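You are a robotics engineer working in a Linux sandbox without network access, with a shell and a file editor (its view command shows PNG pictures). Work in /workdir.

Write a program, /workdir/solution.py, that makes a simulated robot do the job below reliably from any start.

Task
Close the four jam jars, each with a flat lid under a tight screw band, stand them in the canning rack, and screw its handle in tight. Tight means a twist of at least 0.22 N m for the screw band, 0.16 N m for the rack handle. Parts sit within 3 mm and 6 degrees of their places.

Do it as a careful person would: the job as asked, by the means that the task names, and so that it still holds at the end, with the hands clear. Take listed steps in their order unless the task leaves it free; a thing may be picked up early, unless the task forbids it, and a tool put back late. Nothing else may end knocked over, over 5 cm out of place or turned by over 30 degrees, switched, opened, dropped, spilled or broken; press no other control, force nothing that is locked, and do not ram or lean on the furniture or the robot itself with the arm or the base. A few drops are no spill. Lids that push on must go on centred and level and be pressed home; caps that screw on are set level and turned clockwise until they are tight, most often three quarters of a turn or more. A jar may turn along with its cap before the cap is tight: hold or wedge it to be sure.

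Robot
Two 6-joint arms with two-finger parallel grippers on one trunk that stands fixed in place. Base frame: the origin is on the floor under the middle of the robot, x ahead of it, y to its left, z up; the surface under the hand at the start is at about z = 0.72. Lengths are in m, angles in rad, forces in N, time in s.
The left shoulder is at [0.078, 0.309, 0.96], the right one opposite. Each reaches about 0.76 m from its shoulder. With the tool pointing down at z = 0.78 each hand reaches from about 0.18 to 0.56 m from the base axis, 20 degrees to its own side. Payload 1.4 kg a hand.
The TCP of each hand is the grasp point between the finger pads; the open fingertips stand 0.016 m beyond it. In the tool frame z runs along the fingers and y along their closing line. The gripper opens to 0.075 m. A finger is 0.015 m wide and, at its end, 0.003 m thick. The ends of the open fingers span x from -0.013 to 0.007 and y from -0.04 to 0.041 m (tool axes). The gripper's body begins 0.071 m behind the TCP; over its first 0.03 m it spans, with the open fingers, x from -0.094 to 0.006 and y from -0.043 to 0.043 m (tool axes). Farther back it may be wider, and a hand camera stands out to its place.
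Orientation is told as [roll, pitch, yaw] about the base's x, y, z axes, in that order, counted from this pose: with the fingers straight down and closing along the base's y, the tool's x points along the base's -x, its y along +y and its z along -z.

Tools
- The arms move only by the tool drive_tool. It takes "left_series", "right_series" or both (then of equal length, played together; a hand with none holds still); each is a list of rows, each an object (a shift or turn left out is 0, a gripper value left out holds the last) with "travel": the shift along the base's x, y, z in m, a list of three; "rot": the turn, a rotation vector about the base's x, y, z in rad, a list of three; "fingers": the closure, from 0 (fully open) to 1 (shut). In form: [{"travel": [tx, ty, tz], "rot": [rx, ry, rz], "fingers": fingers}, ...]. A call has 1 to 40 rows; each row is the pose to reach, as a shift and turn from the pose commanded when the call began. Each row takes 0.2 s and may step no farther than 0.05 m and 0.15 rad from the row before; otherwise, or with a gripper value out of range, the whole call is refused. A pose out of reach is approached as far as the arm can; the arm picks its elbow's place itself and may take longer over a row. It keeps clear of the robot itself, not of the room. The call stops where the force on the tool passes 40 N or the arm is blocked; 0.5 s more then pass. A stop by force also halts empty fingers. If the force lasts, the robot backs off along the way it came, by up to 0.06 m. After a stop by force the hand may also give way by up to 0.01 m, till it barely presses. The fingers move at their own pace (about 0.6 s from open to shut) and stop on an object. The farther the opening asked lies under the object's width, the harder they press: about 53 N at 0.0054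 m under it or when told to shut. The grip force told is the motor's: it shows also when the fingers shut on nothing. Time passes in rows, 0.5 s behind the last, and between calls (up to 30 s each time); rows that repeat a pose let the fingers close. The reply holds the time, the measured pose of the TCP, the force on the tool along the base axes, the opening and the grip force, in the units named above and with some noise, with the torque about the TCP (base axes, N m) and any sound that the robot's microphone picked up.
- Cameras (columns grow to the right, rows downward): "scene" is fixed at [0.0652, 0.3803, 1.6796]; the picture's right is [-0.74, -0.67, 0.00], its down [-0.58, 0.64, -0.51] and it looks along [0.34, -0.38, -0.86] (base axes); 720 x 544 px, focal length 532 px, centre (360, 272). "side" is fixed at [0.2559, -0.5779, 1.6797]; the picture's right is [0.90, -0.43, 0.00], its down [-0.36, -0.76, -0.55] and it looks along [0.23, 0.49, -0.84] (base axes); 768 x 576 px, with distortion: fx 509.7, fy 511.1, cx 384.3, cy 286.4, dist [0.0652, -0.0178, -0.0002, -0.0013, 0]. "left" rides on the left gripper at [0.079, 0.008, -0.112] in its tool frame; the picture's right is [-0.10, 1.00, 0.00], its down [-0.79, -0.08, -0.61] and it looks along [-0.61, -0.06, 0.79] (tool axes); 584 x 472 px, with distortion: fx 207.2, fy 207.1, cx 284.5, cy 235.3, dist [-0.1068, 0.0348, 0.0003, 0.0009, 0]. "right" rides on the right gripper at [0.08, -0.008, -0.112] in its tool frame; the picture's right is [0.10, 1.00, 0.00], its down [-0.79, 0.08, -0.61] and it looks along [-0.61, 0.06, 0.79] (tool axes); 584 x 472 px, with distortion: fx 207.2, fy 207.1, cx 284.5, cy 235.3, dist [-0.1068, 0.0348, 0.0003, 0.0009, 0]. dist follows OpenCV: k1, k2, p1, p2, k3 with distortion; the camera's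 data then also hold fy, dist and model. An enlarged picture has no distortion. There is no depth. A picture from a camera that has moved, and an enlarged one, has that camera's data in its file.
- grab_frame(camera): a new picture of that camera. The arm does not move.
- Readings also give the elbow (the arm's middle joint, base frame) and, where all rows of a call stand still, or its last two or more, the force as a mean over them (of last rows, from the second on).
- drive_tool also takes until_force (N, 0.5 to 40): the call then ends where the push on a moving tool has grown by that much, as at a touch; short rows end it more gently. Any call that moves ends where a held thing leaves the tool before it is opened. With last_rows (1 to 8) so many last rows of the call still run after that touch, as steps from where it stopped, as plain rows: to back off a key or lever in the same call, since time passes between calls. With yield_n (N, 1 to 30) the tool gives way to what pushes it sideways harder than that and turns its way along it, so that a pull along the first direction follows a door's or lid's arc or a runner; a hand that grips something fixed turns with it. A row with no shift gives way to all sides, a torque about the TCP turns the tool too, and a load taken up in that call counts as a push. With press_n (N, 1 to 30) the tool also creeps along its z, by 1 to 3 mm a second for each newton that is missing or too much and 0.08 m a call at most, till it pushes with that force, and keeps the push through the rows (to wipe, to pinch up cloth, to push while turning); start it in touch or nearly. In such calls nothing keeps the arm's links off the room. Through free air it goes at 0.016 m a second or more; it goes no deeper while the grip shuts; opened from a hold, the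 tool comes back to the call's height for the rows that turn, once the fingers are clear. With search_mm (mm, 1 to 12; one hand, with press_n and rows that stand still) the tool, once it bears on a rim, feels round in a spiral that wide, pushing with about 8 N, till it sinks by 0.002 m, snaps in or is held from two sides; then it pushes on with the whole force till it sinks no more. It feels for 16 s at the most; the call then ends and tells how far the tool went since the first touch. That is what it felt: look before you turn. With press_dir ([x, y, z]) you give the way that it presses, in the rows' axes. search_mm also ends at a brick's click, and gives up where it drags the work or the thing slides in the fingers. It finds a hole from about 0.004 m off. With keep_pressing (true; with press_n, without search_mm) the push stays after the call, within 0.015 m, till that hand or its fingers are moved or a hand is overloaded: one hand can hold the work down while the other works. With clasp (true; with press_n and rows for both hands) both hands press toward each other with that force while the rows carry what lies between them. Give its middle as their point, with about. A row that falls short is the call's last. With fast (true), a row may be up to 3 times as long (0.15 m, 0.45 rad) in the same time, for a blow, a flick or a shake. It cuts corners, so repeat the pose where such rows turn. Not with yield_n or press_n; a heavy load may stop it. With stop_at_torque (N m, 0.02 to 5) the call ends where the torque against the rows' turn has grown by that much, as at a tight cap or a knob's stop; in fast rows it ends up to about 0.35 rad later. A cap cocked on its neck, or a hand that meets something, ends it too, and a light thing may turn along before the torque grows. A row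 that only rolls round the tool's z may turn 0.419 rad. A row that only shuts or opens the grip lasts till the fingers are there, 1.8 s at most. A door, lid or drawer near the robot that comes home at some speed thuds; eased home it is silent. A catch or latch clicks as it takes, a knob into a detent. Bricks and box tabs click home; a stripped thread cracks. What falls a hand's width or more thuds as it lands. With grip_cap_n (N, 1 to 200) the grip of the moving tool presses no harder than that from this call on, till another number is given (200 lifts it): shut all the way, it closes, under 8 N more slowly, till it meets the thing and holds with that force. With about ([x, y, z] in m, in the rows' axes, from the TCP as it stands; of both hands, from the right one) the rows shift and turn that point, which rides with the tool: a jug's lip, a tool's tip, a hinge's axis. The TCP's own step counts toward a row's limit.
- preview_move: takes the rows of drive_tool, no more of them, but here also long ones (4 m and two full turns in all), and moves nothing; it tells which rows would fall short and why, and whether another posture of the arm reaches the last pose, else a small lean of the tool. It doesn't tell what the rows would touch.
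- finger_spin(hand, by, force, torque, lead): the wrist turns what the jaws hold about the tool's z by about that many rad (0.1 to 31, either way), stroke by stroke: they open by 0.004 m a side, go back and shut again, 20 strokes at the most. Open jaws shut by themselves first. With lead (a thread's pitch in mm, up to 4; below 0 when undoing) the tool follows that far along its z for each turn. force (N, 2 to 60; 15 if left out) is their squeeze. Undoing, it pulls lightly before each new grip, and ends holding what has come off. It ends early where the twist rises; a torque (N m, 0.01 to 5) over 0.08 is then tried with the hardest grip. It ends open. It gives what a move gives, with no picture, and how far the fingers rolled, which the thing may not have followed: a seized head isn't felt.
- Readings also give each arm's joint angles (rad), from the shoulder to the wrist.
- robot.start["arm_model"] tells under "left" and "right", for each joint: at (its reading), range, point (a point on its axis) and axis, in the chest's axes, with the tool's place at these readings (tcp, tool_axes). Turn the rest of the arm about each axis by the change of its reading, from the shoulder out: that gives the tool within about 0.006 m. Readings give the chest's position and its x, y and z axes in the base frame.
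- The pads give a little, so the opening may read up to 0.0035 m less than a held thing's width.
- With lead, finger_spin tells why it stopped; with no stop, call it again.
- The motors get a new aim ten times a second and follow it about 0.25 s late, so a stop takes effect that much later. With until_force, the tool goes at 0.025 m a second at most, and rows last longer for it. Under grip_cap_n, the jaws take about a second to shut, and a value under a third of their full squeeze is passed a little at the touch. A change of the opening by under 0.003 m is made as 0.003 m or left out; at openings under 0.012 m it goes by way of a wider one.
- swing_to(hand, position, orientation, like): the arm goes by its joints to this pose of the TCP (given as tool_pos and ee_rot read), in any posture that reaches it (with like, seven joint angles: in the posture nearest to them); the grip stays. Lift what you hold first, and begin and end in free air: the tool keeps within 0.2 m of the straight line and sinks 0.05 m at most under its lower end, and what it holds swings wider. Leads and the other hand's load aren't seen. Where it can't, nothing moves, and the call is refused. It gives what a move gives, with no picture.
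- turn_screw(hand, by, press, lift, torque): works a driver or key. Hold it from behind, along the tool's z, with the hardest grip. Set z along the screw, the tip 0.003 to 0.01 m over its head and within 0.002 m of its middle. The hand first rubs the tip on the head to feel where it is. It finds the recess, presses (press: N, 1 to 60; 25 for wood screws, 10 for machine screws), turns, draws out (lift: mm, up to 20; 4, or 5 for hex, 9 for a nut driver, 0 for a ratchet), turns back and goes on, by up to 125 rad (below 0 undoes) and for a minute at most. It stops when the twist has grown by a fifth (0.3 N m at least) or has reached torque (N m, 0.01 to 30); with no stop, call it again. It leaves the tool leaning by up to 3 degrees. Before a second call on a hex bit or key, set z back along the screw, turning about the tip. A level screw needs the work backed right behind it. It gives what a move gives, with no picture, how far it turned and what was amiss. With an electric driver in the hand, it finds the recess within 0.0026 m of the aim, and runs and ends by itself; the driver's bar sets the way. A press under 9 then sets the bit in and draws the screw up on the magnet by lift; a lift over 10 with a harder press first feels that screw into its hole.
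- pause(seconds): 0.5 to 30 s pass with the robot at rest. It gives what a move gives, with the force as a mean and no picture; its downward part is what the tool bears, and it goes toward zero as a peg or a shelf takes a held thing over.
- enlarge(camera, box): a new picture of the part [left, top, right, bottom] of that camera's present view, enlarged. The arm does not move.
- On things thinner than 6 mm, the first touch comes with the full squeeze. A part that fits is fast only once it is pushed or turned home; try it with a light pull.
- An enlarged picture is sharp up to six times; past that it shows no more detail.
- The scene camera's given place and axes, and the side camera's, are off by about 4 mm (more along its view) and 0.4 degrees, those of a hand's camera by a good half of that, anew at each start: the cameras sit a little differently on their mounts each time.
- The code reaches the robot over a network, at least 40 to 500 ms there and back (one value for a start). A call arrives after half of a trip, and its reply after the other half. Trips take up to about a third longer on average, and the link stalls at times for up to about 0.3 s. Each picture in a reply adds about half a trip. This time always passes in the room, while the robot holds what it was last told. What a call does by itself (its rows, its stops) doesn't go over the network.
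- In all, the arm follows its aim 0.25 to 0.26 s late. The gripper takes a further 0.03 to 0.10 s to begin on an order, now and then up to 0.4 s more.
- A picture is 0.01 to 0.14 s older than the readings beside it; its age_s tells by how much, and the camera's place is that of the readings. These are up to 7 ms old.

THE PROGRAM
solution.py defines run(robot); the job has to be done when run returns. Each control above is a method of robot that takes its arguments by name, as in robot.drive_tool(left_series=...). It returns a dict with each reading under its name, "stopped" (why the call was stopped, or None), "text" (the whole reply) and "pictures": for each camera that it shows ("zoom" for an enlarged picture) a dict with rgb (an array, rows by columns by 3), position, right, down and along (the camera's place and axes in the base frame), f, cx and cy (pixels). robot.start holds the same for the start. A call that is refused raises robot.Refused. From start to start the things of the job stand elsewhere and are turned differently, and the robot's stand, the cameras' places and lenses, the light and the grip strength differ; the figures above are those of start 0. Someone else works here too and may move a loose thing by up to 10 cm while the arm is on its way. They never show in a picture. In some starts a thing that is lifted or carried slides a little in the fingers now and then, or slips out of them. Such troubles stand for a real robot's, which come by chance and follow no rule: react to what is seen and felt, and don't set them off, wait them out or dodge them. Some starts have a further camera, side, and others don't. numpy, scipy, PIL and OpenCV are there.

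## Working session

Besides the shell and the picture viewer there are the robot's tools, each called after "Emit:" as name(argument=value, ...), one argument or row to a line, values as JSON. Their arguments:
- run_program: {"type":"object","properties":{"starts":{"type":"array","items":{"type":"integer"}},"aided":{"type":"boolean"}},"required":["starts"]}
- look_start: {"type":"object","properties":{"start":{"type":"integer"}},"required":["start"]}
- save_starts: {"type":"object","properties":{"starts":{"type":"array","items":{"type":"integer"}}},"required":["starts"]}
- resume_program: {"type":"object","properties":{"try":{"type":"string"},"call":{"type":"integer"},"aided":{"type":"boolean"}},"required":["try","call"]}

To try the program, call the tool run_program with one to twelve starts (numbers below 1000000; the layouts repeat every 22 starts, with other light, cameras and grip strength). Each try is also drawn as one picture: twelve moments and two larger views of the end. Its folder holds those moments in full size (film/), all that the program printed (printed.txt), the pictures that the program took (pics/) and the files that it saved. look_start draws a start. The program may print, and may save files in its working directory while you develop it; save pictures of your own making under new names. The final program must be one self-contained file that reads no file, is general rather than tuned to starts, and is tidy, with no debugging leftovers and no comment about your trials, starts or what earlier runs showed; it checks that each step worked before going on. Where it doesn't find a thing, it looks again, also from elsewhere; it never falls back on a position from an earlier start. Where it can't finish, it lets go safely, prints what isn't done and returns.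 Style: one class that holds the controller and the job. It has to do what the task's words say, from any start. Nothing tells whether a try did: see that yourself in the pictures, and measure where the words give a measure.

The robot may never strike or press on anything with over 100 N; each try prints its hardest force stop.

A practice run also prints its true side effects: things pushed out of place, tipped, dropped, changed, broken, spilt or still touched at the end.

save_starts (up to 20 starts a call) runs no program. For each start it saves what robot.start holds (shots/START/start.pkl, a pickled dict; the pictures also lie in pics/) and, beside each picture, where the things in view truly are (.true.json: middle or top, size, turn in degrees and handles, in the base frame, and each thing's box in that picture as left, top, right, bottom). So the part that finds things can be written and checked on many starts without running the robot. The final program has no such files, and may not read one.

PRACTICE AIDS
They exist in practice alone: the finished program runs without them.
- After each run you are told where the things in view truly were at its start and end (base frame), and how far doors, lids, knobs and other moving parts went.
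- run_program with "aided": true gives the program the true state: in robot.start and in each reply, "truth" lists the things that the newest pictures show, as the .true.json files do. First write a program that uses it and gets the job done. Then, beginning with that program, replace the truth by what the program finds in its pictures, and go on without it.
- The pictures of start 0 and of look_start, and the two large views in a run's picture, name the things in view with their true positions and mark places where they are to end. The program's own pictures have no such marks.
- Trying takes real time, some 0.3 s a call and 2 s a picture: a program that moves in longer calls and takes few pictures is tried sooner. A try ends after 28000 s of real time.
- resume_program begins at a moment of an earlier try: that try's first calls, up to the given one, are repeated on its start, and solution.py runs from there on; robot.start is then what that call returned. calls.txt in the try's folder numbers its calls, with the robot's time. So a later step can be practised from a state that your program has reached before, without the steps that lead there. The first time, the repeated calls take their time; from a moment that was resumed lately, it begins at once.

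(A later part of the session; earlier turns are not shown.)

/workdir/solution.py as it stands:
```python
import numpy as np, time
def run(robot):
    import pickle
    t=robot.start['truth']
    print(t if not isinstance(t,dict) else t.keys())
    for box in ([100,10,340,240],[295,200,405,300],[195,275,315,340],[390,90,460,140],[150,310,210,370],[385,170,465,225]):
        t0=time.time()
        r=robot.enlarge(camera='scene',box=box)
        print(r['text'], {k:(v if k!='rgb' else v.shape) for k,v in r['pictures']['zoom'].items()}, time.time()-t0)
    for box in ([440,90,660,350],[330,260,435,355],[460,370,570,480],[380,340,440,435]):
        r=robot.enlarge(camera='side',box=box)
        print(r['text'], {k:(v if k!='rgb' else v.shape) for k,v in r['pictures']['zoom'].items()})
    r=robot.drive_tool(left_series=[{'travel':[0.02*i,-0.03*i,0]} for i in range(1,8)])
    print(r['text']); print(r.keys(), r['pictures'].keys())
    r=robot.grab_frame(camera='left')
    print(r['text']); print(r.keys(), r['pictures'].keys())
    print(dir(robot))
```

Emit:
run_program(
  starts=[0],
  aided=true,
)

```text
start 0: the program ran to its end; ended at 3 s after 12 calls; force stops 0; side effects: none; picture: runs/003_start0/film.png
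truly, at the start (base frame, m): canning rack middle [0.492, -0.06, 0.737], turned -177.0 degrees; strawberry jam jar middle [0.679, 0.146, 0.769], turned -15.0 degrees; flat lid middle [0.555, 0.155, 0.747], turned -89.0 degrees; strawberry jam jar middle [0.576, 0.321, 0.769], turned -4.0 degrees; flat lid middle [0.554, 0.235, 0.747], turned -89.0 degrees; strawberry jam jar middle [0.634, -0.426, 0.769], turned -111.0 degrees; flat lid middle [0.577, -0.314, 0.747], turned -106.0 degrees; strawberry jam jar middle [0.475, -0.223, 0.769], turned -42.0 degrees; flat lid middle [0.554, -0.391, 0.747], turned -106.0 degrees; screw band middle [0.459, 0.136, 0.743], turned -18.0 degrees; screw band middle [0.432, 0.314, 0.743], turned 22.0 degrees; screw band middle [0.442, -0.467, 0.743], turned -46.0 degrees; screw band middle [0.432, -0.308, 0.741], turned -45.0 degrees; rack handle middle [0.602, -0.472, 0.749], turned 75.0 degrees; jam jar board middle [0.56, -0.388, 0.733], turned -106.0 degrees; jam jar board middle [0.559, 0.23, 0.732], turned -89.0 degrees
truly, at the end (base frame, m): canning rack middle [0.492, -0.06, 0.737], turned -177.0 degrees; strawberry jam jar middle [0.679, 0.146, 0.769], turned -15.0 degrees; flat lid middle [0.555, 0.155, 0.747], turned -89.0 degrees; strawberry jam jar middle [0.576, 0.321, 0.769], turned -4.0 degrees; flat lid middle [0.554, 0.235, 0.747], turned -89.0 degrees; strawberry jam jar middle [0.634, -0.426, 0.769], turned -111.0 degrees; flat lid middle [0.577, -0.314, 0.747], turned -106.0 degrees; strawberry jam jar middle [0.475, -0.223, 0.769], turned -42.0 degrees; flat lid middle [0.554, -0.391, 0.747], turned -106.0 degrees; screw band middle [0.459, 0.136, 0.743], turned -18.0 degrees; screw band middle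 [0.432, 0.314, 0.743], turned 22.0 degrees; screw band middle [0.442, -0.467, 0.743], turned -46.0 degrees; screw band middle [0.432, -0.308, 0.741], turned -45.0 degrees; rack handle middle [0.602, -0.472, 0.749], turned 75.0 degrees; jam jar board middle [0.559, 0.23, 0.732], turned -89.0 degrees; jam jar board middle [0.56, -0.388, 0.733], turned -106.0 degrees
), 'along': array([ 0.232 ,  0.4931, -0.8385]), 'f': 3101.9, 'cx': 394.8, 'cy': 160.2, 'age_s': 0.04, 'rgb': (576, 768, 3)}
5.30 times; it has an f, cx and cy of its own {'position': array([ 0.2559, -0.5779,  1.6797]), 'right': array([ 0.9049, -0.4257,  0.    ]), 'down': array([-0.3569, -0.7587, -0.545 ]), 'along': array([ 0.232 ,  0.4931, -0.8385]), 'f': 2703.1, 'cx': -303.8, 'cy': -438.5, 'age_s': 0.05, 'rgb': (576, 768, 3)}
6.13 times; it has an f, cx and cy of its own {'position': array([ 0.2559, -0.5779,  1.6797]), 'right': array([ 0.9049, -0.4257,  0.    ]), 'down': array([-0.3569, -0.7587, -0.545 ]), 'along': array([ 0.232 ,  0.4931, -0.8385]), 'f': 3122.8, 'cx': 226.4, 'cy': -327.2, 'age_s': 0.037, 'rgb': (576, 768, 3)}
clock: 3.1
left_tool_pos: [0.4141, 0.2309, 0.9951]
left_ee_rot: [0.0, -0.003, -0.002]
left_ft_force: [-5.0, 1.0, -2.8]
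left_ft_torque: [-0.03, -0.05, 0.0]
left_finger_gap: 0.075
left_gripper_force: 0.1
left_joint angles: [0.173, 0.539, 0.0, 1.075, 1.524, 1.571, 0.171]
left_elbow: [0.2131, 0.2729, 1.186]
right_tool_pos: [0.2474, -0.4808, 1.0199]
right_ee_rot: [-0.01, -0.009, 0.0]
right_ft_force: [-0.1, 0.1, 1.1]
right_ft_torque: [-0.01, 0.02, 0.01]
right_finger_gap: 0.075
right_gripper_force: 0.1
right_joint angles: [-0.661, 0.079, 0.0, 1.585, 1.464, 1.574, -0.661]
right_elbow: [0.092, -0.3251, 1.223]
left joints allow a turn about the tool's z of: [0.0, -1.92]
chest position: [-0.0, 0.0, 0.96]
chest axes: [[1.0, 0.0, 0.0], [0.0, 1.0, 0.0], [0.0, 0.0, 1.0]]
dict_keys(['stopped', 'text', 'clock', 'left_tool_pos', 'left_ee_rot', 'left_ft_force', 'left_ft_torque', 'left_finger_gap', 'left_gripper_force', 'left_joint angles', 'left_elbow', 'right_tool_pos', 'right_ee_rot', 'right_ft_force', 'right_ft_torque', 'right_finger_gap', 'right_gripper_force', 'right_joint angles', 'right_elbow', "left joints allow a turn about the tool's z of", 'chest position', 'chest axes', 'truth', 'pictures']) dict_keys([])
taken
dict_keys(['stopped', 'text', 'taken', 'truth', 'pictures']) dict_keys(['left'])
['Refused', '__class__', '__delattr__', '__dict__', '__dir__', '__doc__', '__eq__', '__firstlineno__', '__format__', '__ge__', '__getattr__', '__getattribute__', '__getstate__', '__gt__', '__hash__', '__init__', '__init_subclass__', '__le__', '__lt__', '__module__', '__ne__', '__new__', '__reduce__', '__reduce_ex__', '__repr__', '__setattr__', '__sizeof__', '__static_attributes__', '__str__', '__subclasshook__', '__weakref__', '_answer', '_n', 'start']
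```

```bash
cd /workdir; ls -R runs/003_start0 | head -60; cat runs/003_start0/calls.txt; head -c 1500 runs/003_start0/printed.txt
```

```text
runs/003_start0:
calls.txt
film
film.png
pics
printed.txt
solution.py

runs/003_start0/film:
00_0s.png
01_0s.png
02_0s.png
03_0s.png
04_0s.png
05_0s.png
06_3s.png
07_3s.png
08_3s.png
09_3s.png
10_3s.png
11_3s.png

runs/003_start0/pics:
000_left.json
000_left.png
000_right.json
000_right.png
000_scene.json
000_scene.png
000_side.json
000_side.png
001_zoom.json
001_zoom.png
002_zoom.json
002_zoom.png
003_zoom.json
003_zoom.png
004_zoom.json
004_zoom.png
005_zoom.json
005_zoom.png
006_zoom.json
006_zoom.png
007_zoom.json
007_zoom.png
008_zoom.json
008_zoom.png
009_zoom.json
009_zoom.png
010_zoom.json
010_zoom.png
012_left.json
012_left.png
1 0.1 s enlarge
2 0.2 s enlarge
3 0.3 s enlarge
4 0.4 s enlarge
5 0.5 s enlarge
6 0.7 s enlarge
7 0.8 s enlarge
8 0.9 s enlarge
9 1.0 s enlarge
10 1.1 s enlarge
11 3.1 s drive_tool
12 3.2 s grab_frame
[{'name': 'canning rack', 'centre': [0.492, -0.06, 0.737], 'size': [0.196, 0.196, 0.035], 'yaw': -177.0, 'tilt': 0, 'foot_top_z': [0.72, 0.755]}, {'name': 'strawberry jam jar', 'centre': [0.679, 0.146, 0.769], 'size': [0.056, 0.056, 0.066], 'yaw': -15.0, 'tilt': 0, 'foot_top_z': [0.736, 0.802]}, {'name': 'flat lid', 'centre': [0.555, 0.155, 0.747], 'size': [0.05, 0.05, 0.004], 'yaw': -89.0, 'tilt': 0, 'foot_top_z': [0.745, 0.749]}, {'name': 'strawberry jam jar', 'centre': [0.576, 0.321, 0.769], 'size': [0.056, 0.056, 0.066], 'yaw': -4.0, 'tilt': 0, 'foot_top_z': [0.736, 0.802]}, {'name': 'flat lid', 'centre': [0.554, 0.235, 0.747], 'size': [0.05, 0.05, 0.004], 'yaw': -89.0, 'tilt': 0, 'foot_top_z': [0.745, 0.749]}, {'name': 'strawberry jam jar', 'centre': [0.634, -0.426, 0.769], 'size': [0.056, 0.056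, 0.066], 'yaw': -111.0, 'tilt': 0, 'foot_top_z': [0.736, 0.802]}, {'name': 'flat lid', 'centre': [0.577, -0.314, 0.747], 'size': [0.05, 0.05, 0.004], 'yaw': -106.0, 'tilt': 0, 'foot_top_z': [0.745, 0.749]}, {'name': 'strawberry jam jar', 'centre': [0.475, -0.223, 0.769], 'size': [0.056, 0.056, 0.066], 'yaw': -42.0, 'tilt': 0, 'foot_top_z': [0.736, 0.802]}, {'name': 'flat lid', 'centre': [0.554, -0.391, 0.747], 'size': [0.05, 0.05, 0.004], 'yaw': -106.0, 'tilt': 0, 'foot_top_z': [0.745, 0.749]}, {'name': 'screw band', 'centre': [0.459, 0.136, 0.743], 'size': [0.057, 0.057, 0.014], 'yaw': -18.0, 'tilt': 0, 'foot_top_z': [0.736, 0.75]}, {'name': 'screw band', 'centre': [0.432, 0.314
```

View /workdir/runs/003_start0/pics/001_zoom.png

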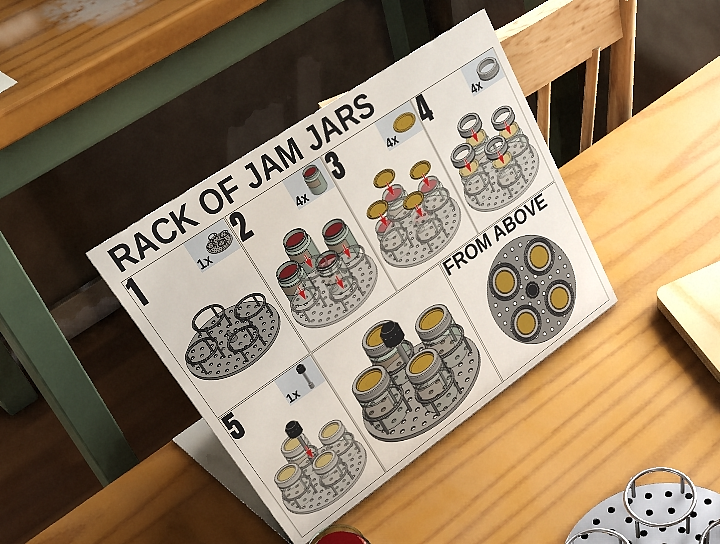

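```bash
cd /workdir; cat > mont.py <<'E'
import sys,cv2,numpy as np
def mont(files,out,cols=3,w=720,h=544):
    ims=[]
    for f in files:
        i=cv2.imread(f) if isinstance(f,str) else f
        s=min(w/i.shape[1],h/i.shape[0])
        i=cv2.resize(i,None,fx=s,fy=s,interpolation=cv2.INTER_AREA if s<1 else cv2.INTER_CUBIC)
        c=np.zeros((h,w,3),np.uint8); c[:i.shape[0],:i.shape[1]]=i[:h,:w]
        if isinstance(f,str): cv2.putText(c,f.split('/')[-1][:-4],(3,14),0,0.5,(0,255,0),1)
        ims.append(c)
    while len(ims)%cols: ims.append(np.zeros((h,w,3),np.uint8))
    cv2.imwrite(out,np.vstack([np.hstack(ims[i:i+cols]) for i in range(0,len(ims),cols)]))
if __name__=='__main__':
    a=sys.argv[1:]
    mont(a[3:],a[0],int(a[1]),int(a[2]),int(int(a[2])*0.78))
E
python3 mont.py v/m.png 3 680 runs/003_start0/pics/00[2-689]_zoom.png runs/003_start0/pics/010_zoom.png runs/003_start0/pics/012_left.png
```

```text
(no output)
```

View /workdir/v/m.png

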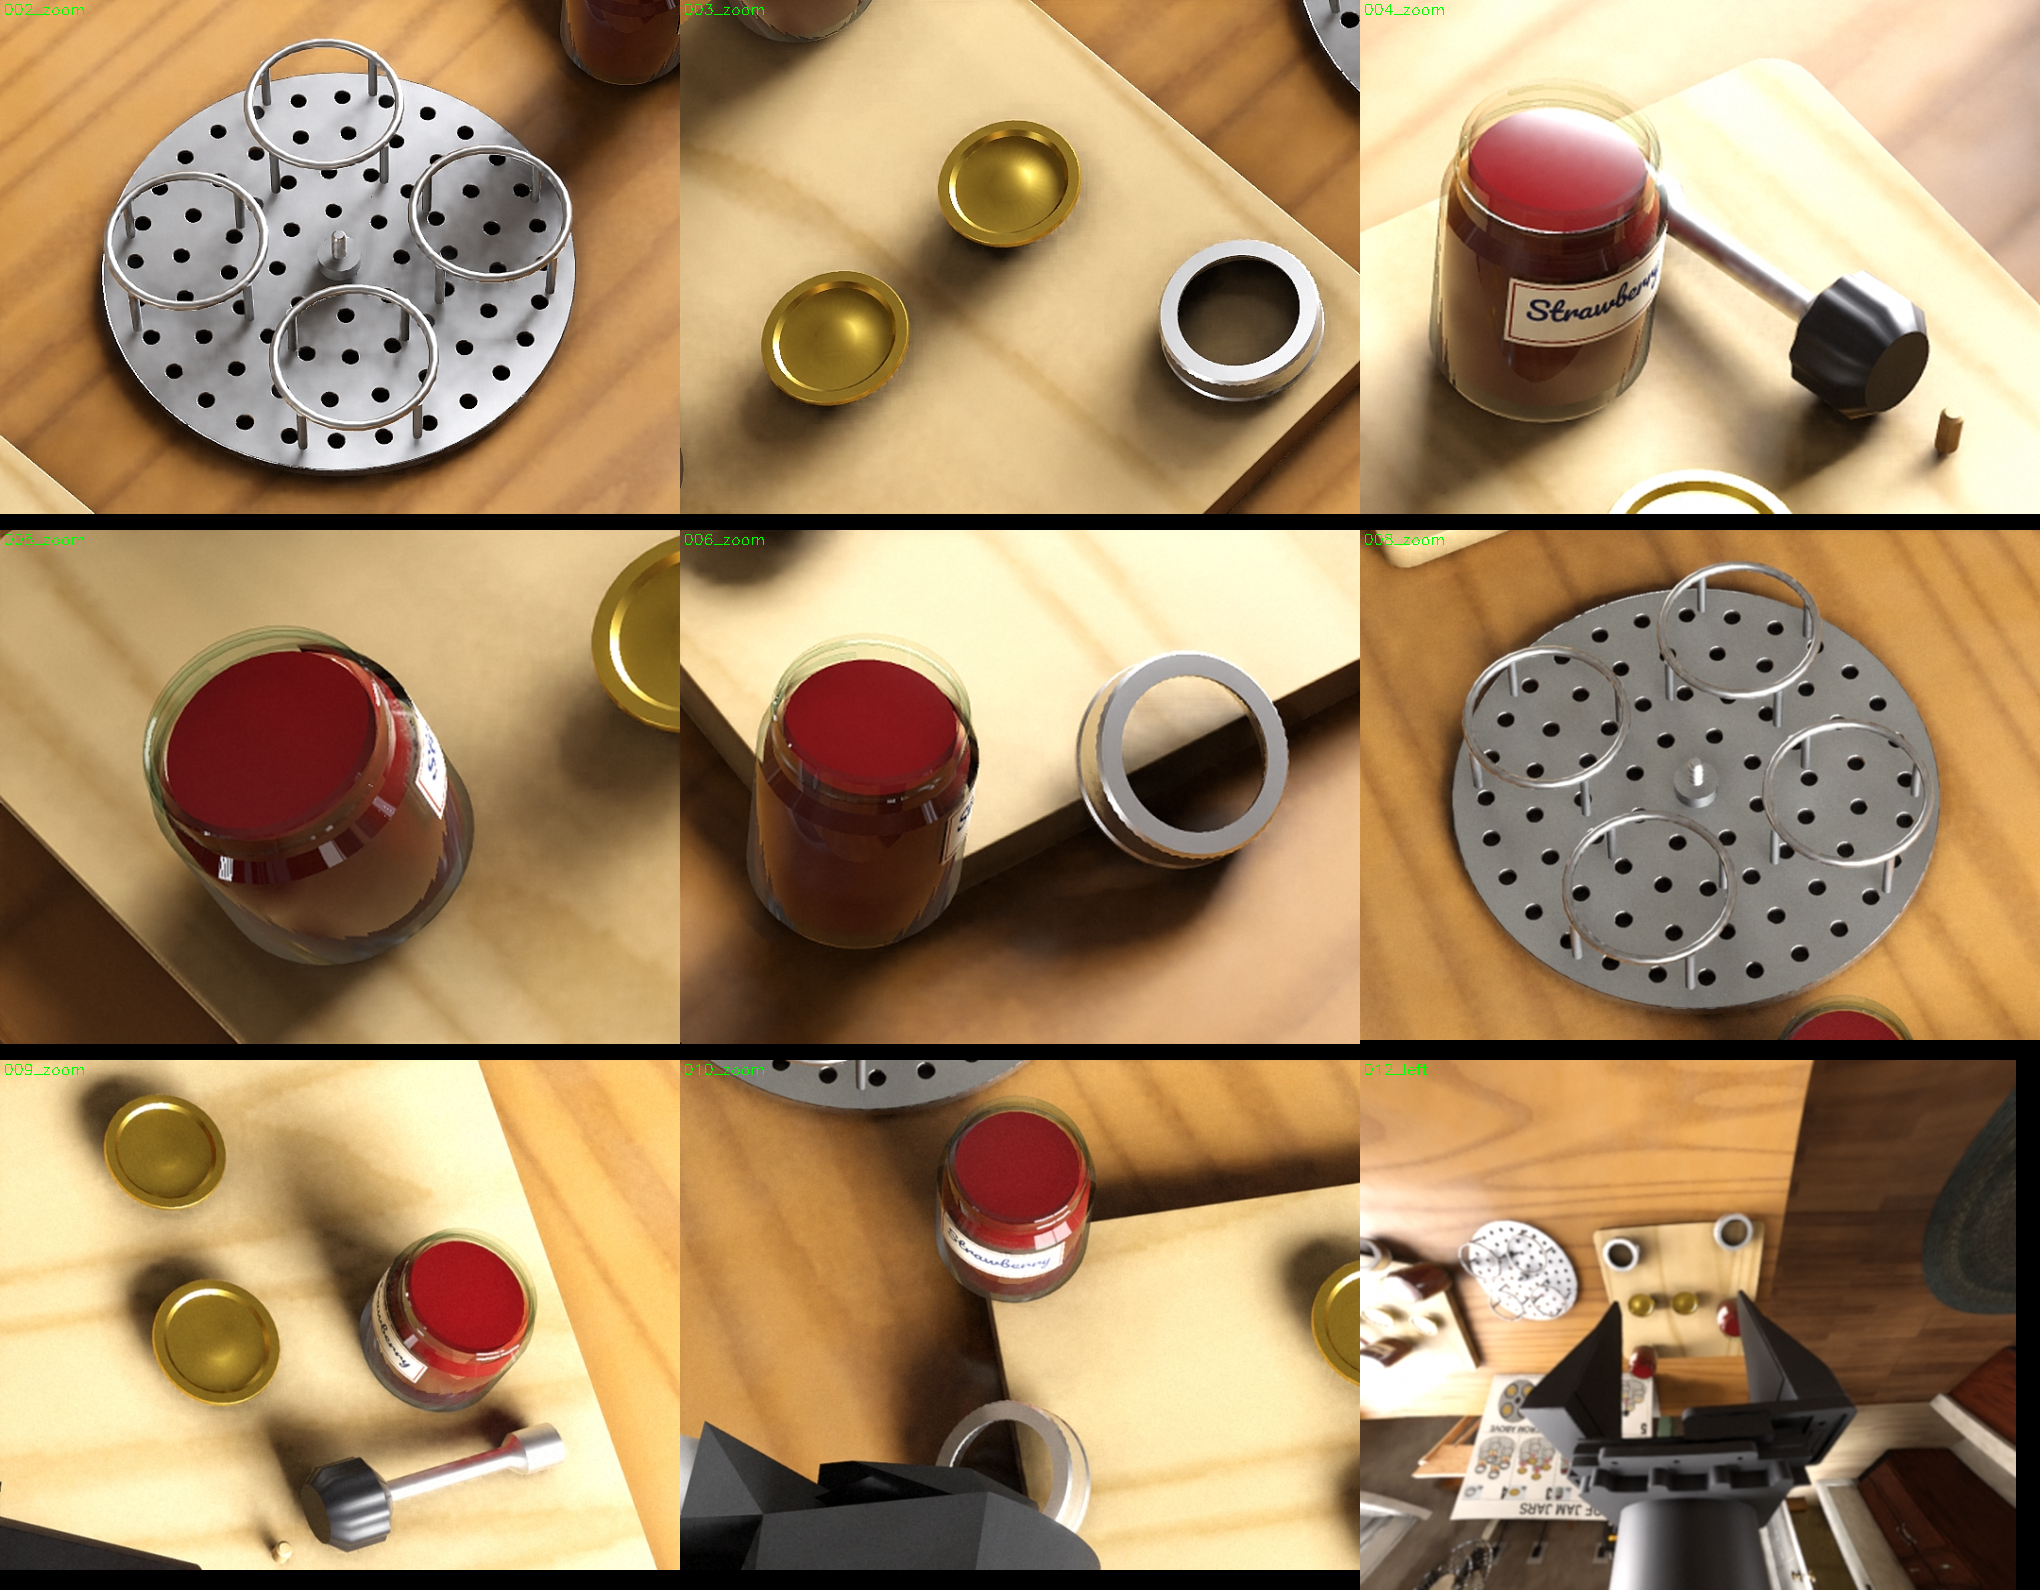

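```bash
cd /workdir
cat > dev.py <<'E'
import json,glob,pickle,cv2,numpy as np
def load(f):
    f=f.replace('.png','').replace('.json','')
    p=json.load(open(f+'.json'))
    for k in ('position','right','down','along','dist'):
        if k in p: p[k]=np.array(p[k],float)
    p['rgb']=cv2.imread(f+'.png')[...,::-1].copy()
    return p
def proj(p,P):
    d=np.asarray(P,float)-p['position']
    x=d@p['right']/(d@p['along']); y=d@p['down']/(d@p['along'])
    if 'dist' in p:
        k1,k2,p1,p2,k3=p['dist']; r2=x*x+y*y; s=1+k1*r2+k2*r2*r2+k3*r2**3
        x,y=x*s+2*p1*x*y+p2*(r2+2*x*x), y*s+p1*(r2+2*y*y)+2*p2*x*y
    return np.stack([p['cx']+p['f']*x,p['cy']+p.get('fy',p['f'])*y],-1)
def ortho(p,c,half,z,res):
    n=int(round(2*half/res))
    u=(np.arange(n)-n/2+0.5)*res
    P=np.zeros((n,n,3)); P[...,0]=c[0]+u[None,:]; P[...,1]=c[1]-u[:,None]; P[...,2]=z
    m=proj(p,P).astype(np.float32)-0.5
    return cv2.remap(p['rgb'],m[...,0],m[...,1],cv2.INTER_CUBIC)
def truth(s):
    th={}
    for f in glob.glob(f'shots/{s}/pics/*.true.json'):
        for t in json.load(open(f))['things']:
            if 'size' in t: th[(t['name'],tuple(t['centre']))]=t
    return list(th.values())
def start(s): return pickle.load(open(f'shots/{s}/start.pkl','rb'))
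E
cat > /tmp/k.py <<'E'
import sys; sys.path.insert(0,'/workdir')
from dev import *
from scipy.spatial.transform import Rotation as Ro
np.set_printoptions(precision=4,suppress=True,linewidth=150)
for s in (0,1,5,9):
  st=start(s)
  for h in ('left','right'):
    m=st['arm_model'][h]; P=np.array(m['point']); A=np.array(m['axis']); q=np.array(m['at'])
    tcp=np.array(m['tcp']); T=np.array(m['tool_axes']).T
    # go to reference config
    ref=np.array([0,0,0,np.pi/2,np.pi/2,np.pi/2,0])
    for j in range(7):
        if j==2: continue
        R=Ro.from_rotvec(A[j]/np.linalg.norm(A[j])*(ref[j]-q[j])).as_matrix()
        P[j+1:]=(P[j+1:]-P[j])@R.T+P[j]; A[j+1:]=A[j+1:]@R.T; tcp=R@(tcp-P[j])+P[j]; T=R@T
    print(s,h,P.ravel(),'\n  A',A.ravel().round(3),'\n  tcp',tcp,T.ravel())
a=ortho(load('runs/003_start0/pics/002_zoom'),(0.492,-0.06),0.11,0.726,0.00025)
b=ortho(load('runs/003_start0/pics/008_zoom'),(0.492,-0.06),0.11,0.726,0.00025)
cv2.imwrite('v/m.png',np.hstack([a,b])[...,::-1])
E
python3 /tmp/k.py; cat runs/003_start0/pics/002_zoom.json; python3 -c "import torch" ; pip list 2>/dev/null
```

```text
0 left [ 0.06    0.3    -0.0409  0.08    0.3     0.      0.08    0.3     0.      0.08    0.3     0.264   0.325   0.3     0.324   0.3645  0.3     0.25
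  0.325   0.3     0.2147] 
  A [ 0.  0. -1. -0.  1.  0.  0.  0.  0. -0.  1. -0. -0.  1. -0.  1.  0.  0. -0. -0.  1.] 
  tcp [0.281  0.3    0.0838] [-1.     -0.      0.0001  0.      1.      0.0001 -0.0001  0.     -1.    ]
0 right [ 0.06   -0.3    -0.0409  0.08   -0.3     0.      0.08   -0.3     0.      0.08   -0.3     0.264   0.325  -0.2999  0.324   0.3645 -0.3     0.25
  0.325  -0.3     0.2147] 
  A [ 0.  0.  1. -0.  1.  0.  0.  0.  0. -0.  1. -0. -0.  1. -0. -1.  0.  0. -0. -0. -1.] 
  tcp [ 0.281  -0.3     0.0837] [-1.      0.0001 -0.0001  0.0001  1.     -0.      0.0001 -0.     -1.    ]
1 left [ 0.06    0.3    -0.0409  0.08    0.3     0.      0.08    0.3     0.      0.08    0.3     0.264   0.325   0.3     0.324   0.3645  0.3     0.25
  0.325   0.3     0.2147] 
  A [ 0.  0. -1. -0.  1.  0.  0.  0.  0. -0.  1. -0. -0.  1. -0.  1.  0. -0.  0.  0.  1.] 
  tcp [0.2809 0.3    0.0838] [-1.     -0.0002 -0.0001 -0.0002  1.     -0.0001  0.0001 -0.0001 -1.    ]
1 right [ 0.06   -0.3    -0.0409  0.0801 -0.3     0.      0.0801 -0.3     0.      0.08   -0.3     0.264   0.325  -0.3     0.324   0.3645 -0.3     0.25
  0.325  -0.3     0.2147] 
  A [ 0.  0.  1. -0.  1.  0.  0.  0.  0. -0.  1.  0. -0.  1.  0. -1. -0. -0.  0.  0. -1.] 
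  tcp [ 0.281  -0.3     0.0837] [-1.     -0.      0.     -0.      1.      0.      0.0001  0.0001 -1.    ]
5 left [ 0.06    0.3    -0.0409  0.08    0.3     0.      0.08    0.3     0.      0.08    0.2999  0.264   0.325   0.3     0.324   0.3645  0.3     0.2499
  0.325   0.3     0.2147] 
  A [ 0.  0. -1. -0.  1.  0.  0.  0.  0. -0.  1. -0. -0.  1. -0.  1.  0. -0.  0.  0.  1.] 
  tcp [0.281  0.3    0.0837] [-1.     -0.0001 -0.     -0.0001  1.     -0.      0.0001 -0.     -1.    ]
5 right [ 0.06   -0.3    -0.0409  0.08   -0.3     0.      0.08   -0.3     0.      0.08   -0.3     0.2639  0.325  -0.3     0.3239  0.3645 -0.3     0.2499
  0.325  -0.3     0.2146] 
  A [ 0.  0.  1. -0.  1.  0.  0.  0.  0. -0.  1. -0. -0.  1. -0. -1. -0.  0. -0.  0. -1.] 
  tcp [ 0.281  -0.3     0.0837] [-1.      0.     -0.0001  0.      1.      0.      0.0001  0.     -1.    ]
9 left [ 0.06    0.3    -0.0409  0.08    0.2999 -0.      0.08    0.2999 -0.      0.0801  0.2999  0.264   0.325   0.2999  0.3239  0.3645  0.3     0.2499
  0.325   0.3     0.2147] 
  A [ 0.  0. -1. -0.  1.  0.  0.  0.  0. -0.  1. -0. -0.  1. -0.  1.  0. -0. -0. -0.  1.] 
  tcp [0.281  0.3    0.0837] [-1.     -0.0001  0.     -0.0001  1.      0.0001  0.0001  0.0001 -1.    ]
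9 right [ 0.06   -0.3    -0.0409  0.08   -0.2999  0.      0.08   -0.2999  0.      0.08   -0.3     0.264   0.325  -0.3     0.324   0.3645 -0.3     0.25
  0.325  -0.3     0.2147] 
  A [ 0.  0.  1. -0.  1.  0.  0.  0.  0. -0.  1. -0. -0.  1. -0. -1.  0. -0.  0. -0. -1.] 
  tcp [ 0.281  -0.3     0.0837] [-1.     -0.0001  0.0001 -0.0001  1.     -0.0001 -0.0001 -0.0001 -1.    ]
{"position": [0.0652, 0.3803, 1.6796], "right": [-0.7406, -0.6719, 0.0], "down": [-0.5785, 0.6376, -0.5087], "along": [0.3418, -0.3767, -0.861], "f": 2894.5, "cx": 414.4, "cy": 391.7, "age_s": 0.02}Traceback (most recent call last):
  File "<string>", line 1, in <module>
    import torch
ModuleNotFoundError: No module named 'torch'
```

View /workdir/v/m.png

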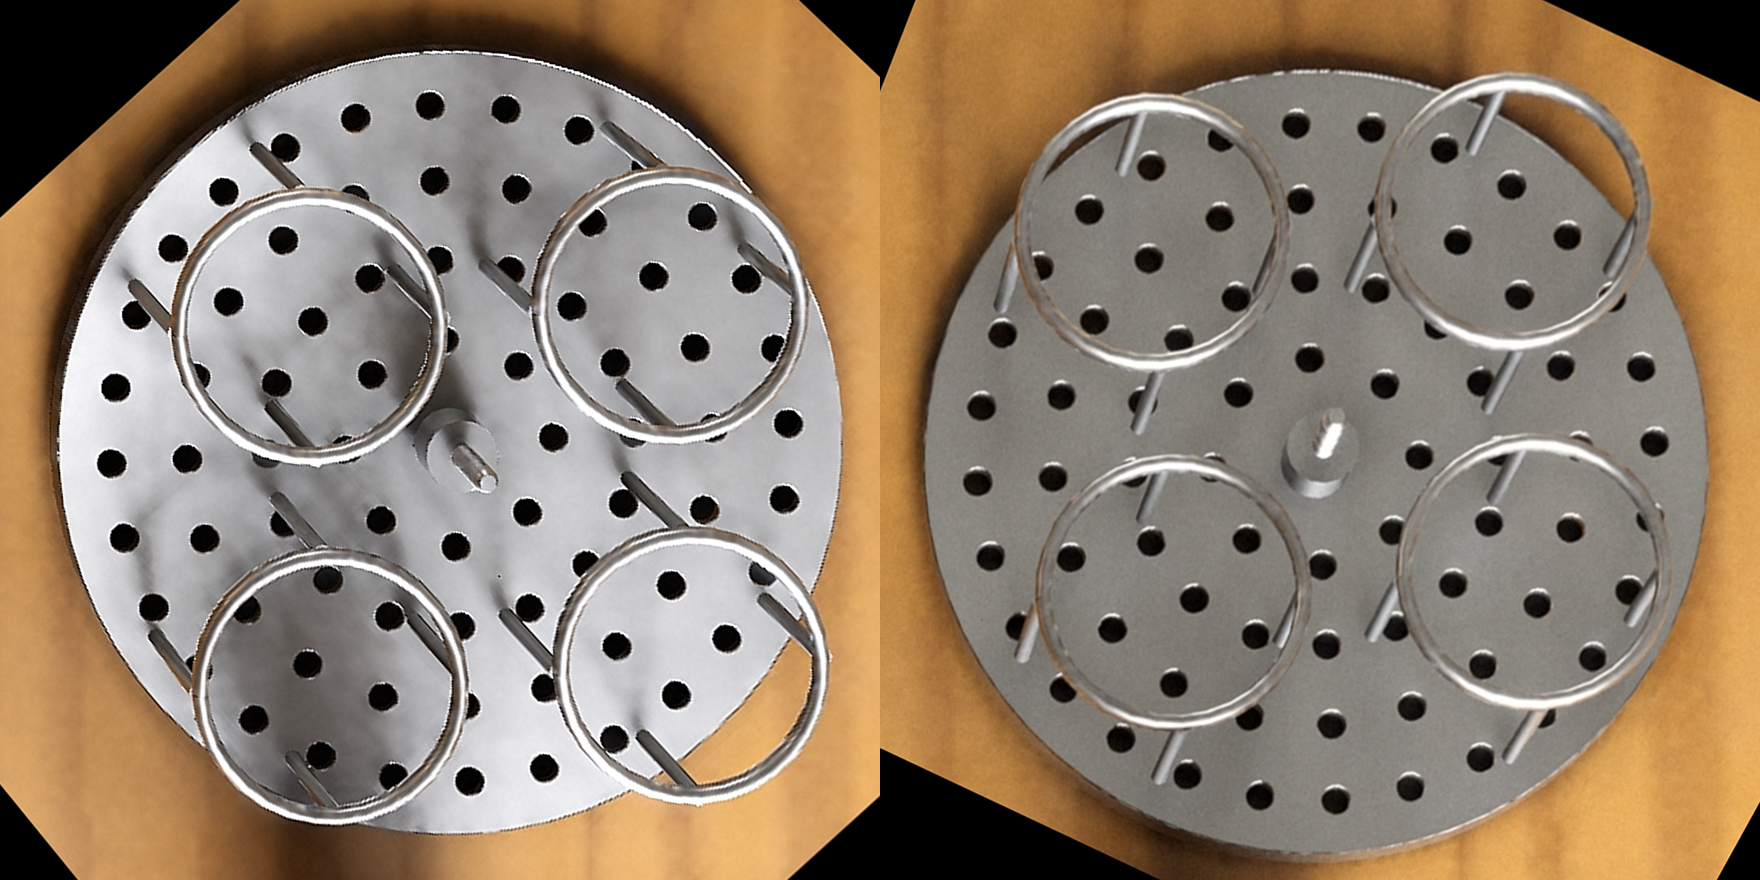

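```bash
cd /workdir; mkdir -p ex; cat > ex/core.py <<'E'
import numpy as np, cv2, time, pickle
from scipy.spatial.transform import Rotation as Ro
np.set_printoptions(precision=4,suppress=True,linewidth=170)
R0=np.diag([-1.,1,-1]); UP=np.array([0,0,1.])
LIM=np.array([[-2.583,3.019],[-1.536,2.059],[0.035,3.054],[-1.536,1.536],[0.035,3.107],[-2.059,2.059]])
SIDE={'left':1,'right':-1}
def unit(v): v=np.asarray(v,float); return v/np.linalg.norm(v)
def rot(v): return Ro.from_rotvec(v).as_matrix()
def rotvec(R): return Ro.from_matrix(R).as_rotvec()
def ik(hand,p,R):
    s=SIDE[hand]; z=R[:,2]; x=R[:,0]
    W=np.asarray(p)-0.1662*z-0.044*x-[0.06,0.3*s,0.96]
    az=np.arctan2(W[1],W[0]); er=np.array([np.cos(az),np.sin(az),0]); n=np.array([-er[1],er[0],0])
    zn=z@n; u=unit(z-zn*n); J=W-0.074*u
    r=J@er-0.02; h=J[2]; d=np.hypot(r,h)
    L1,L2=0.264,0.25224
    c=(d*d-L1*L1-L2*L2)/(2*L1*L2)
    if c>1: return None
    b=np.arccos(c); q2=np.arctan2(r,h)-np.arctan2(L2*np.sin(b),L1+L2*np.cos(b)); q3=b+0.2402
    phi=np.arctan2(u@er,-u[2]); q4=np.pi-phi-q2-q3
    q5=np.pi/2+s*np.arcsin(zn)
    a5=np.cross(u,n)
    q6=s*np.arctan2(-x@np.cross(-z,a5),-x@a5)
    return np.array([-s*az,q2,q3,q4,q5,q6])
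def margin(hand,p,R):
    q=ik(hand,p,R)
    if q is None: return -1
    return min((q-LIM[:,0]).min(),(LIM[:,1]-q).min(),q[2]-0.2402-0.15)
def orient(az,tilt=0,spin=0,side=0):
    """tool leaning outward (towards azimuth az) by tilt, rolled by spin about its own z"""
    return rot([0,0,az])@rot([0,-tilt,0])@rot([side,0,0])@R0@rot([0,0,spin])
def azim(hand,p): return np.arctan2(p[1]-0.3*SIDE[hand],p[0]-0.06)
class Ctl:
    def __init__(s,robot):
        s.robot=robot; s.r=robot.start; s.log=[]; s.truth=robot.start.get('truth'); s.n=0
    def call(s,name,**k):
        r=getattr(s.robot,name)(**k); s.n+=1
        if 'left_tool_pos' in r: s.r=r
        if r.get('truth'): s.truth=r['truth']
        s.log.append((s.n,name,k,{a:b for a,b in r.items() if a!='pictures'},{a:b for a,b in s.r.items() if a not in('pictures','truth','text')}))
        return r
    def pose(s,h):
        return np.array(s.r[h+'_tool_pos']),Ro.from_euler('xyz',s.r[h+'_ee_rot']).as_matrix()@R0
    def rel(s,h,dp=(0,0,0),dw=(0,0,0),fingers=None,step=0.03,turn=0.12,hold=0,n=None,**k):
        dp=np.array(dp,float); dw=np.array(dw,float)
        n=n or max(1,int(np.ceil(max(np.linalg.norm(dp)/step,np.linalg.norm(dw)/turn))))
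        rows=[{'travel':list(dp*min(i,n)/n),'rot':list(dw*min(i,n)/n)} for i in range(1,n+1+hold)]
        if fingers is not None:
            for r in rows: r['fingers']=fingers
        return s.call('drive_tool',**{h+'_series':rows},**k)
    def goto(s,h,p,R,fix=1,verbose=False,**k):
        for i in range(1+fix):
            p0,Rc=s.pose(h); dp=np.array(p)-p0; dw=rotvec(R@Rc.T)
            if i and np.linalg.norm(dp)<0.0007 and np.linalg.norm(dw)<0.008: break
            r=s.rel(h,dp,dw,**k)
            p1,R1=s.pose(h)
            if verbose or r['stopped']: print('  goto',h,i,'err mm',(p1-p)*1e3,'deg',np.degrees(rotvec(R1@R.T)),r['stopped'],s.r[h+'_ft_force'],s.r[h+'_ft_torque'])
            if r['stopped']: break
        return r
    def zoom(s,cam,P,size):
        c=s.cam(cam); uv=proj(c,P); d=(np.asarray(P)-c['position'])@c['along']; w=c['f']*size/d/2
        H,W=c['rgb'].shape[:2]; w=min(w,H/2); a=w*W/H
        u=np.clip(uv[0],a,W-a); v=np.clip(uv[1],w,H-w)
        return s.call('enlarge',camera=cam,box=[float(u-a),float(v-w),float(u+a),float(v+w)])['pictures']['zoom']
    def cam(s,cam):
        c=dict(s.robot.start['pictures'][cam])
        if cam in SIDE:
            st=s.robot.start; p0=np.array(st[cam+'_tool_pos']); Ra=Ro.from_euler('xyz',st[cam+'_ee_rot']).as_matrix()@R0
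            p,R=s.pose(cam); D=R@Ra.T
            c['position']=p+D@(c['position']-p0)
            for k in ('right','down','along'): c[k]=D@c[k]
        return c
    def things(s,name): return [t for t in s.truth if name in t['name'] and 'size' in t]
    def save(s): pickle.dump(s.log,open('log.pkl','wb'))
def proj(p,P):
    d=np.asarray(P,float)-p['position']
    x=d@p['right']/(d@p['along']); y=d@p['down']/(d@p['along'])
    if 'dist' in p:
        k1,k2,p1,p2,k3=p['dist']; r2=x*x+y*y; s=1+k1*r2+k2*r2*r2+k3*r2**3
        x,y=x*s+2*p1*x*y+p2*(r2+2*x*x), y*s+p1*(r2+2*y*y)+2*p2*x*y
    return np.stack([p['cx']+p['f']*x,p['cy']+p.get('fy',p['f'])*y],-1)
E
cat > /tmp/k.py <<'E'
import sys; sys.path[:0]=['/workdir','/workdir/ex']
from dev import *
from core import *
for s in (0,1,9):
  st=start(s)
  for h in SIDE:
    m=st['arm_model'][h]
    print(ik(h,np.array(m['tcp'])+[0,0,.96],np.array(m['tool_axes']).T),m['at'])
E
python3 /tmp/k.py
cat > ex/e1.py <<'E'
def run(robot):
    c=Ctl(robot)
    rack=np.array(c.things('rack')[0]['centre'])
    h='right'
    p=np.array([0.42,-0.29,0.95]); cp=robot.start['pictures']['scene']['position']
    ray=unit(p+[-0.04,0,0.06]-cp); az=np.arctan2(-ray[1],-ray[0]); tilt=np.arcsin(-ray[2])
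    for spin,f in ((0,0),(0,1),(np.pi/2,0),(-np.pi/2,0)):
        R=orient(az,tilt,spin)
        print(spin,ik(h,p,R))
        c.goto(h,p,R,fingers=f,verbose=True,fix=2)
        print(c.r['right_joint angles'])
        c.zoom('scene',p-0.09*R[:,2],0.30)
        c.zoom('side',p-0.09*R[:,2],0.30)
        if spin==0: c.zoom(h,p,0.10)
    c.goto(h,[0.3,-0.35,0.92],orient(0),fingers=0)
    for h in ('right','left'):
        az=azim(h,rack)
        for d,z,tilt,spin in ((0.06,0.86,0,0),(0.06,0.81,0,0),(0.06,0.81,0,0.8),(0.06,0.81,0,-0.8),(0.06,0.81,0,0),(0.0,0.85,0.35,0),(0.0,0.85,0.7,0),(-0.03,0.88,0.8,0),(0.0,0.85,0.35,0),(0.06,0.86,0,0),(0.2,0.86,0,0)):
            p=rack-d*np.array([np.cos(az),np.sin(az),0]); p[2]=z; R=orient(az,tilt,spin)
            print(h,p,tilt,spin,margin(h,p,R))
            if margin(h,p,R)<0: continue
            c.goto(h,p,R,verbose=True,fix=2)
            c.zoom(h,rack,0.22)
        c.goto(h,[0.3,0.35*SIDE[h],0.92],orient(0))
    c.save()
E
cat ex/core.py ex/e1.py > solution.py
```

```text
[-0.4941  0.0916  1.6695  1.3883  1.5861 -0.4908] [-0.4941, 0.0918, 0.0, 1.66923, 1.38858, 1.58598, -0.49079]
[-0.6619  0.0785  1.5846  1.4647  1.5739 -0.6615] [-0.662, 0.07837, 0.0, 1.58441, 1.46485, 1.57394, -0.66165]
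[0.6323 0.4392 1.4502 1.244  1.5795 0.6326] [0.63233, 0.4393, 0.0, 1.44967, 1.24425, 1.57952, 0.63251]
[-0.7192  0.4161  1.482   1.2228  1.5737 -0.7153] [-0.71925, 0.41591, 0.0, 1.48178, 1.22313, 1.57376, -0.71524]
[-0.5211  0.4491  1.4387  1.2413  1.5875 -0.5182] [-0.52116, 0.44907, 0.0, 1.43833, 1.24163, 1.58738, -0.51836]
[0.2387 0.1698 1.5852 1.3715 1.5626 0.2388] [0.23859, 0.17, 0.0, 1.58458, 1.372, 1.56259, 0.23876]
```

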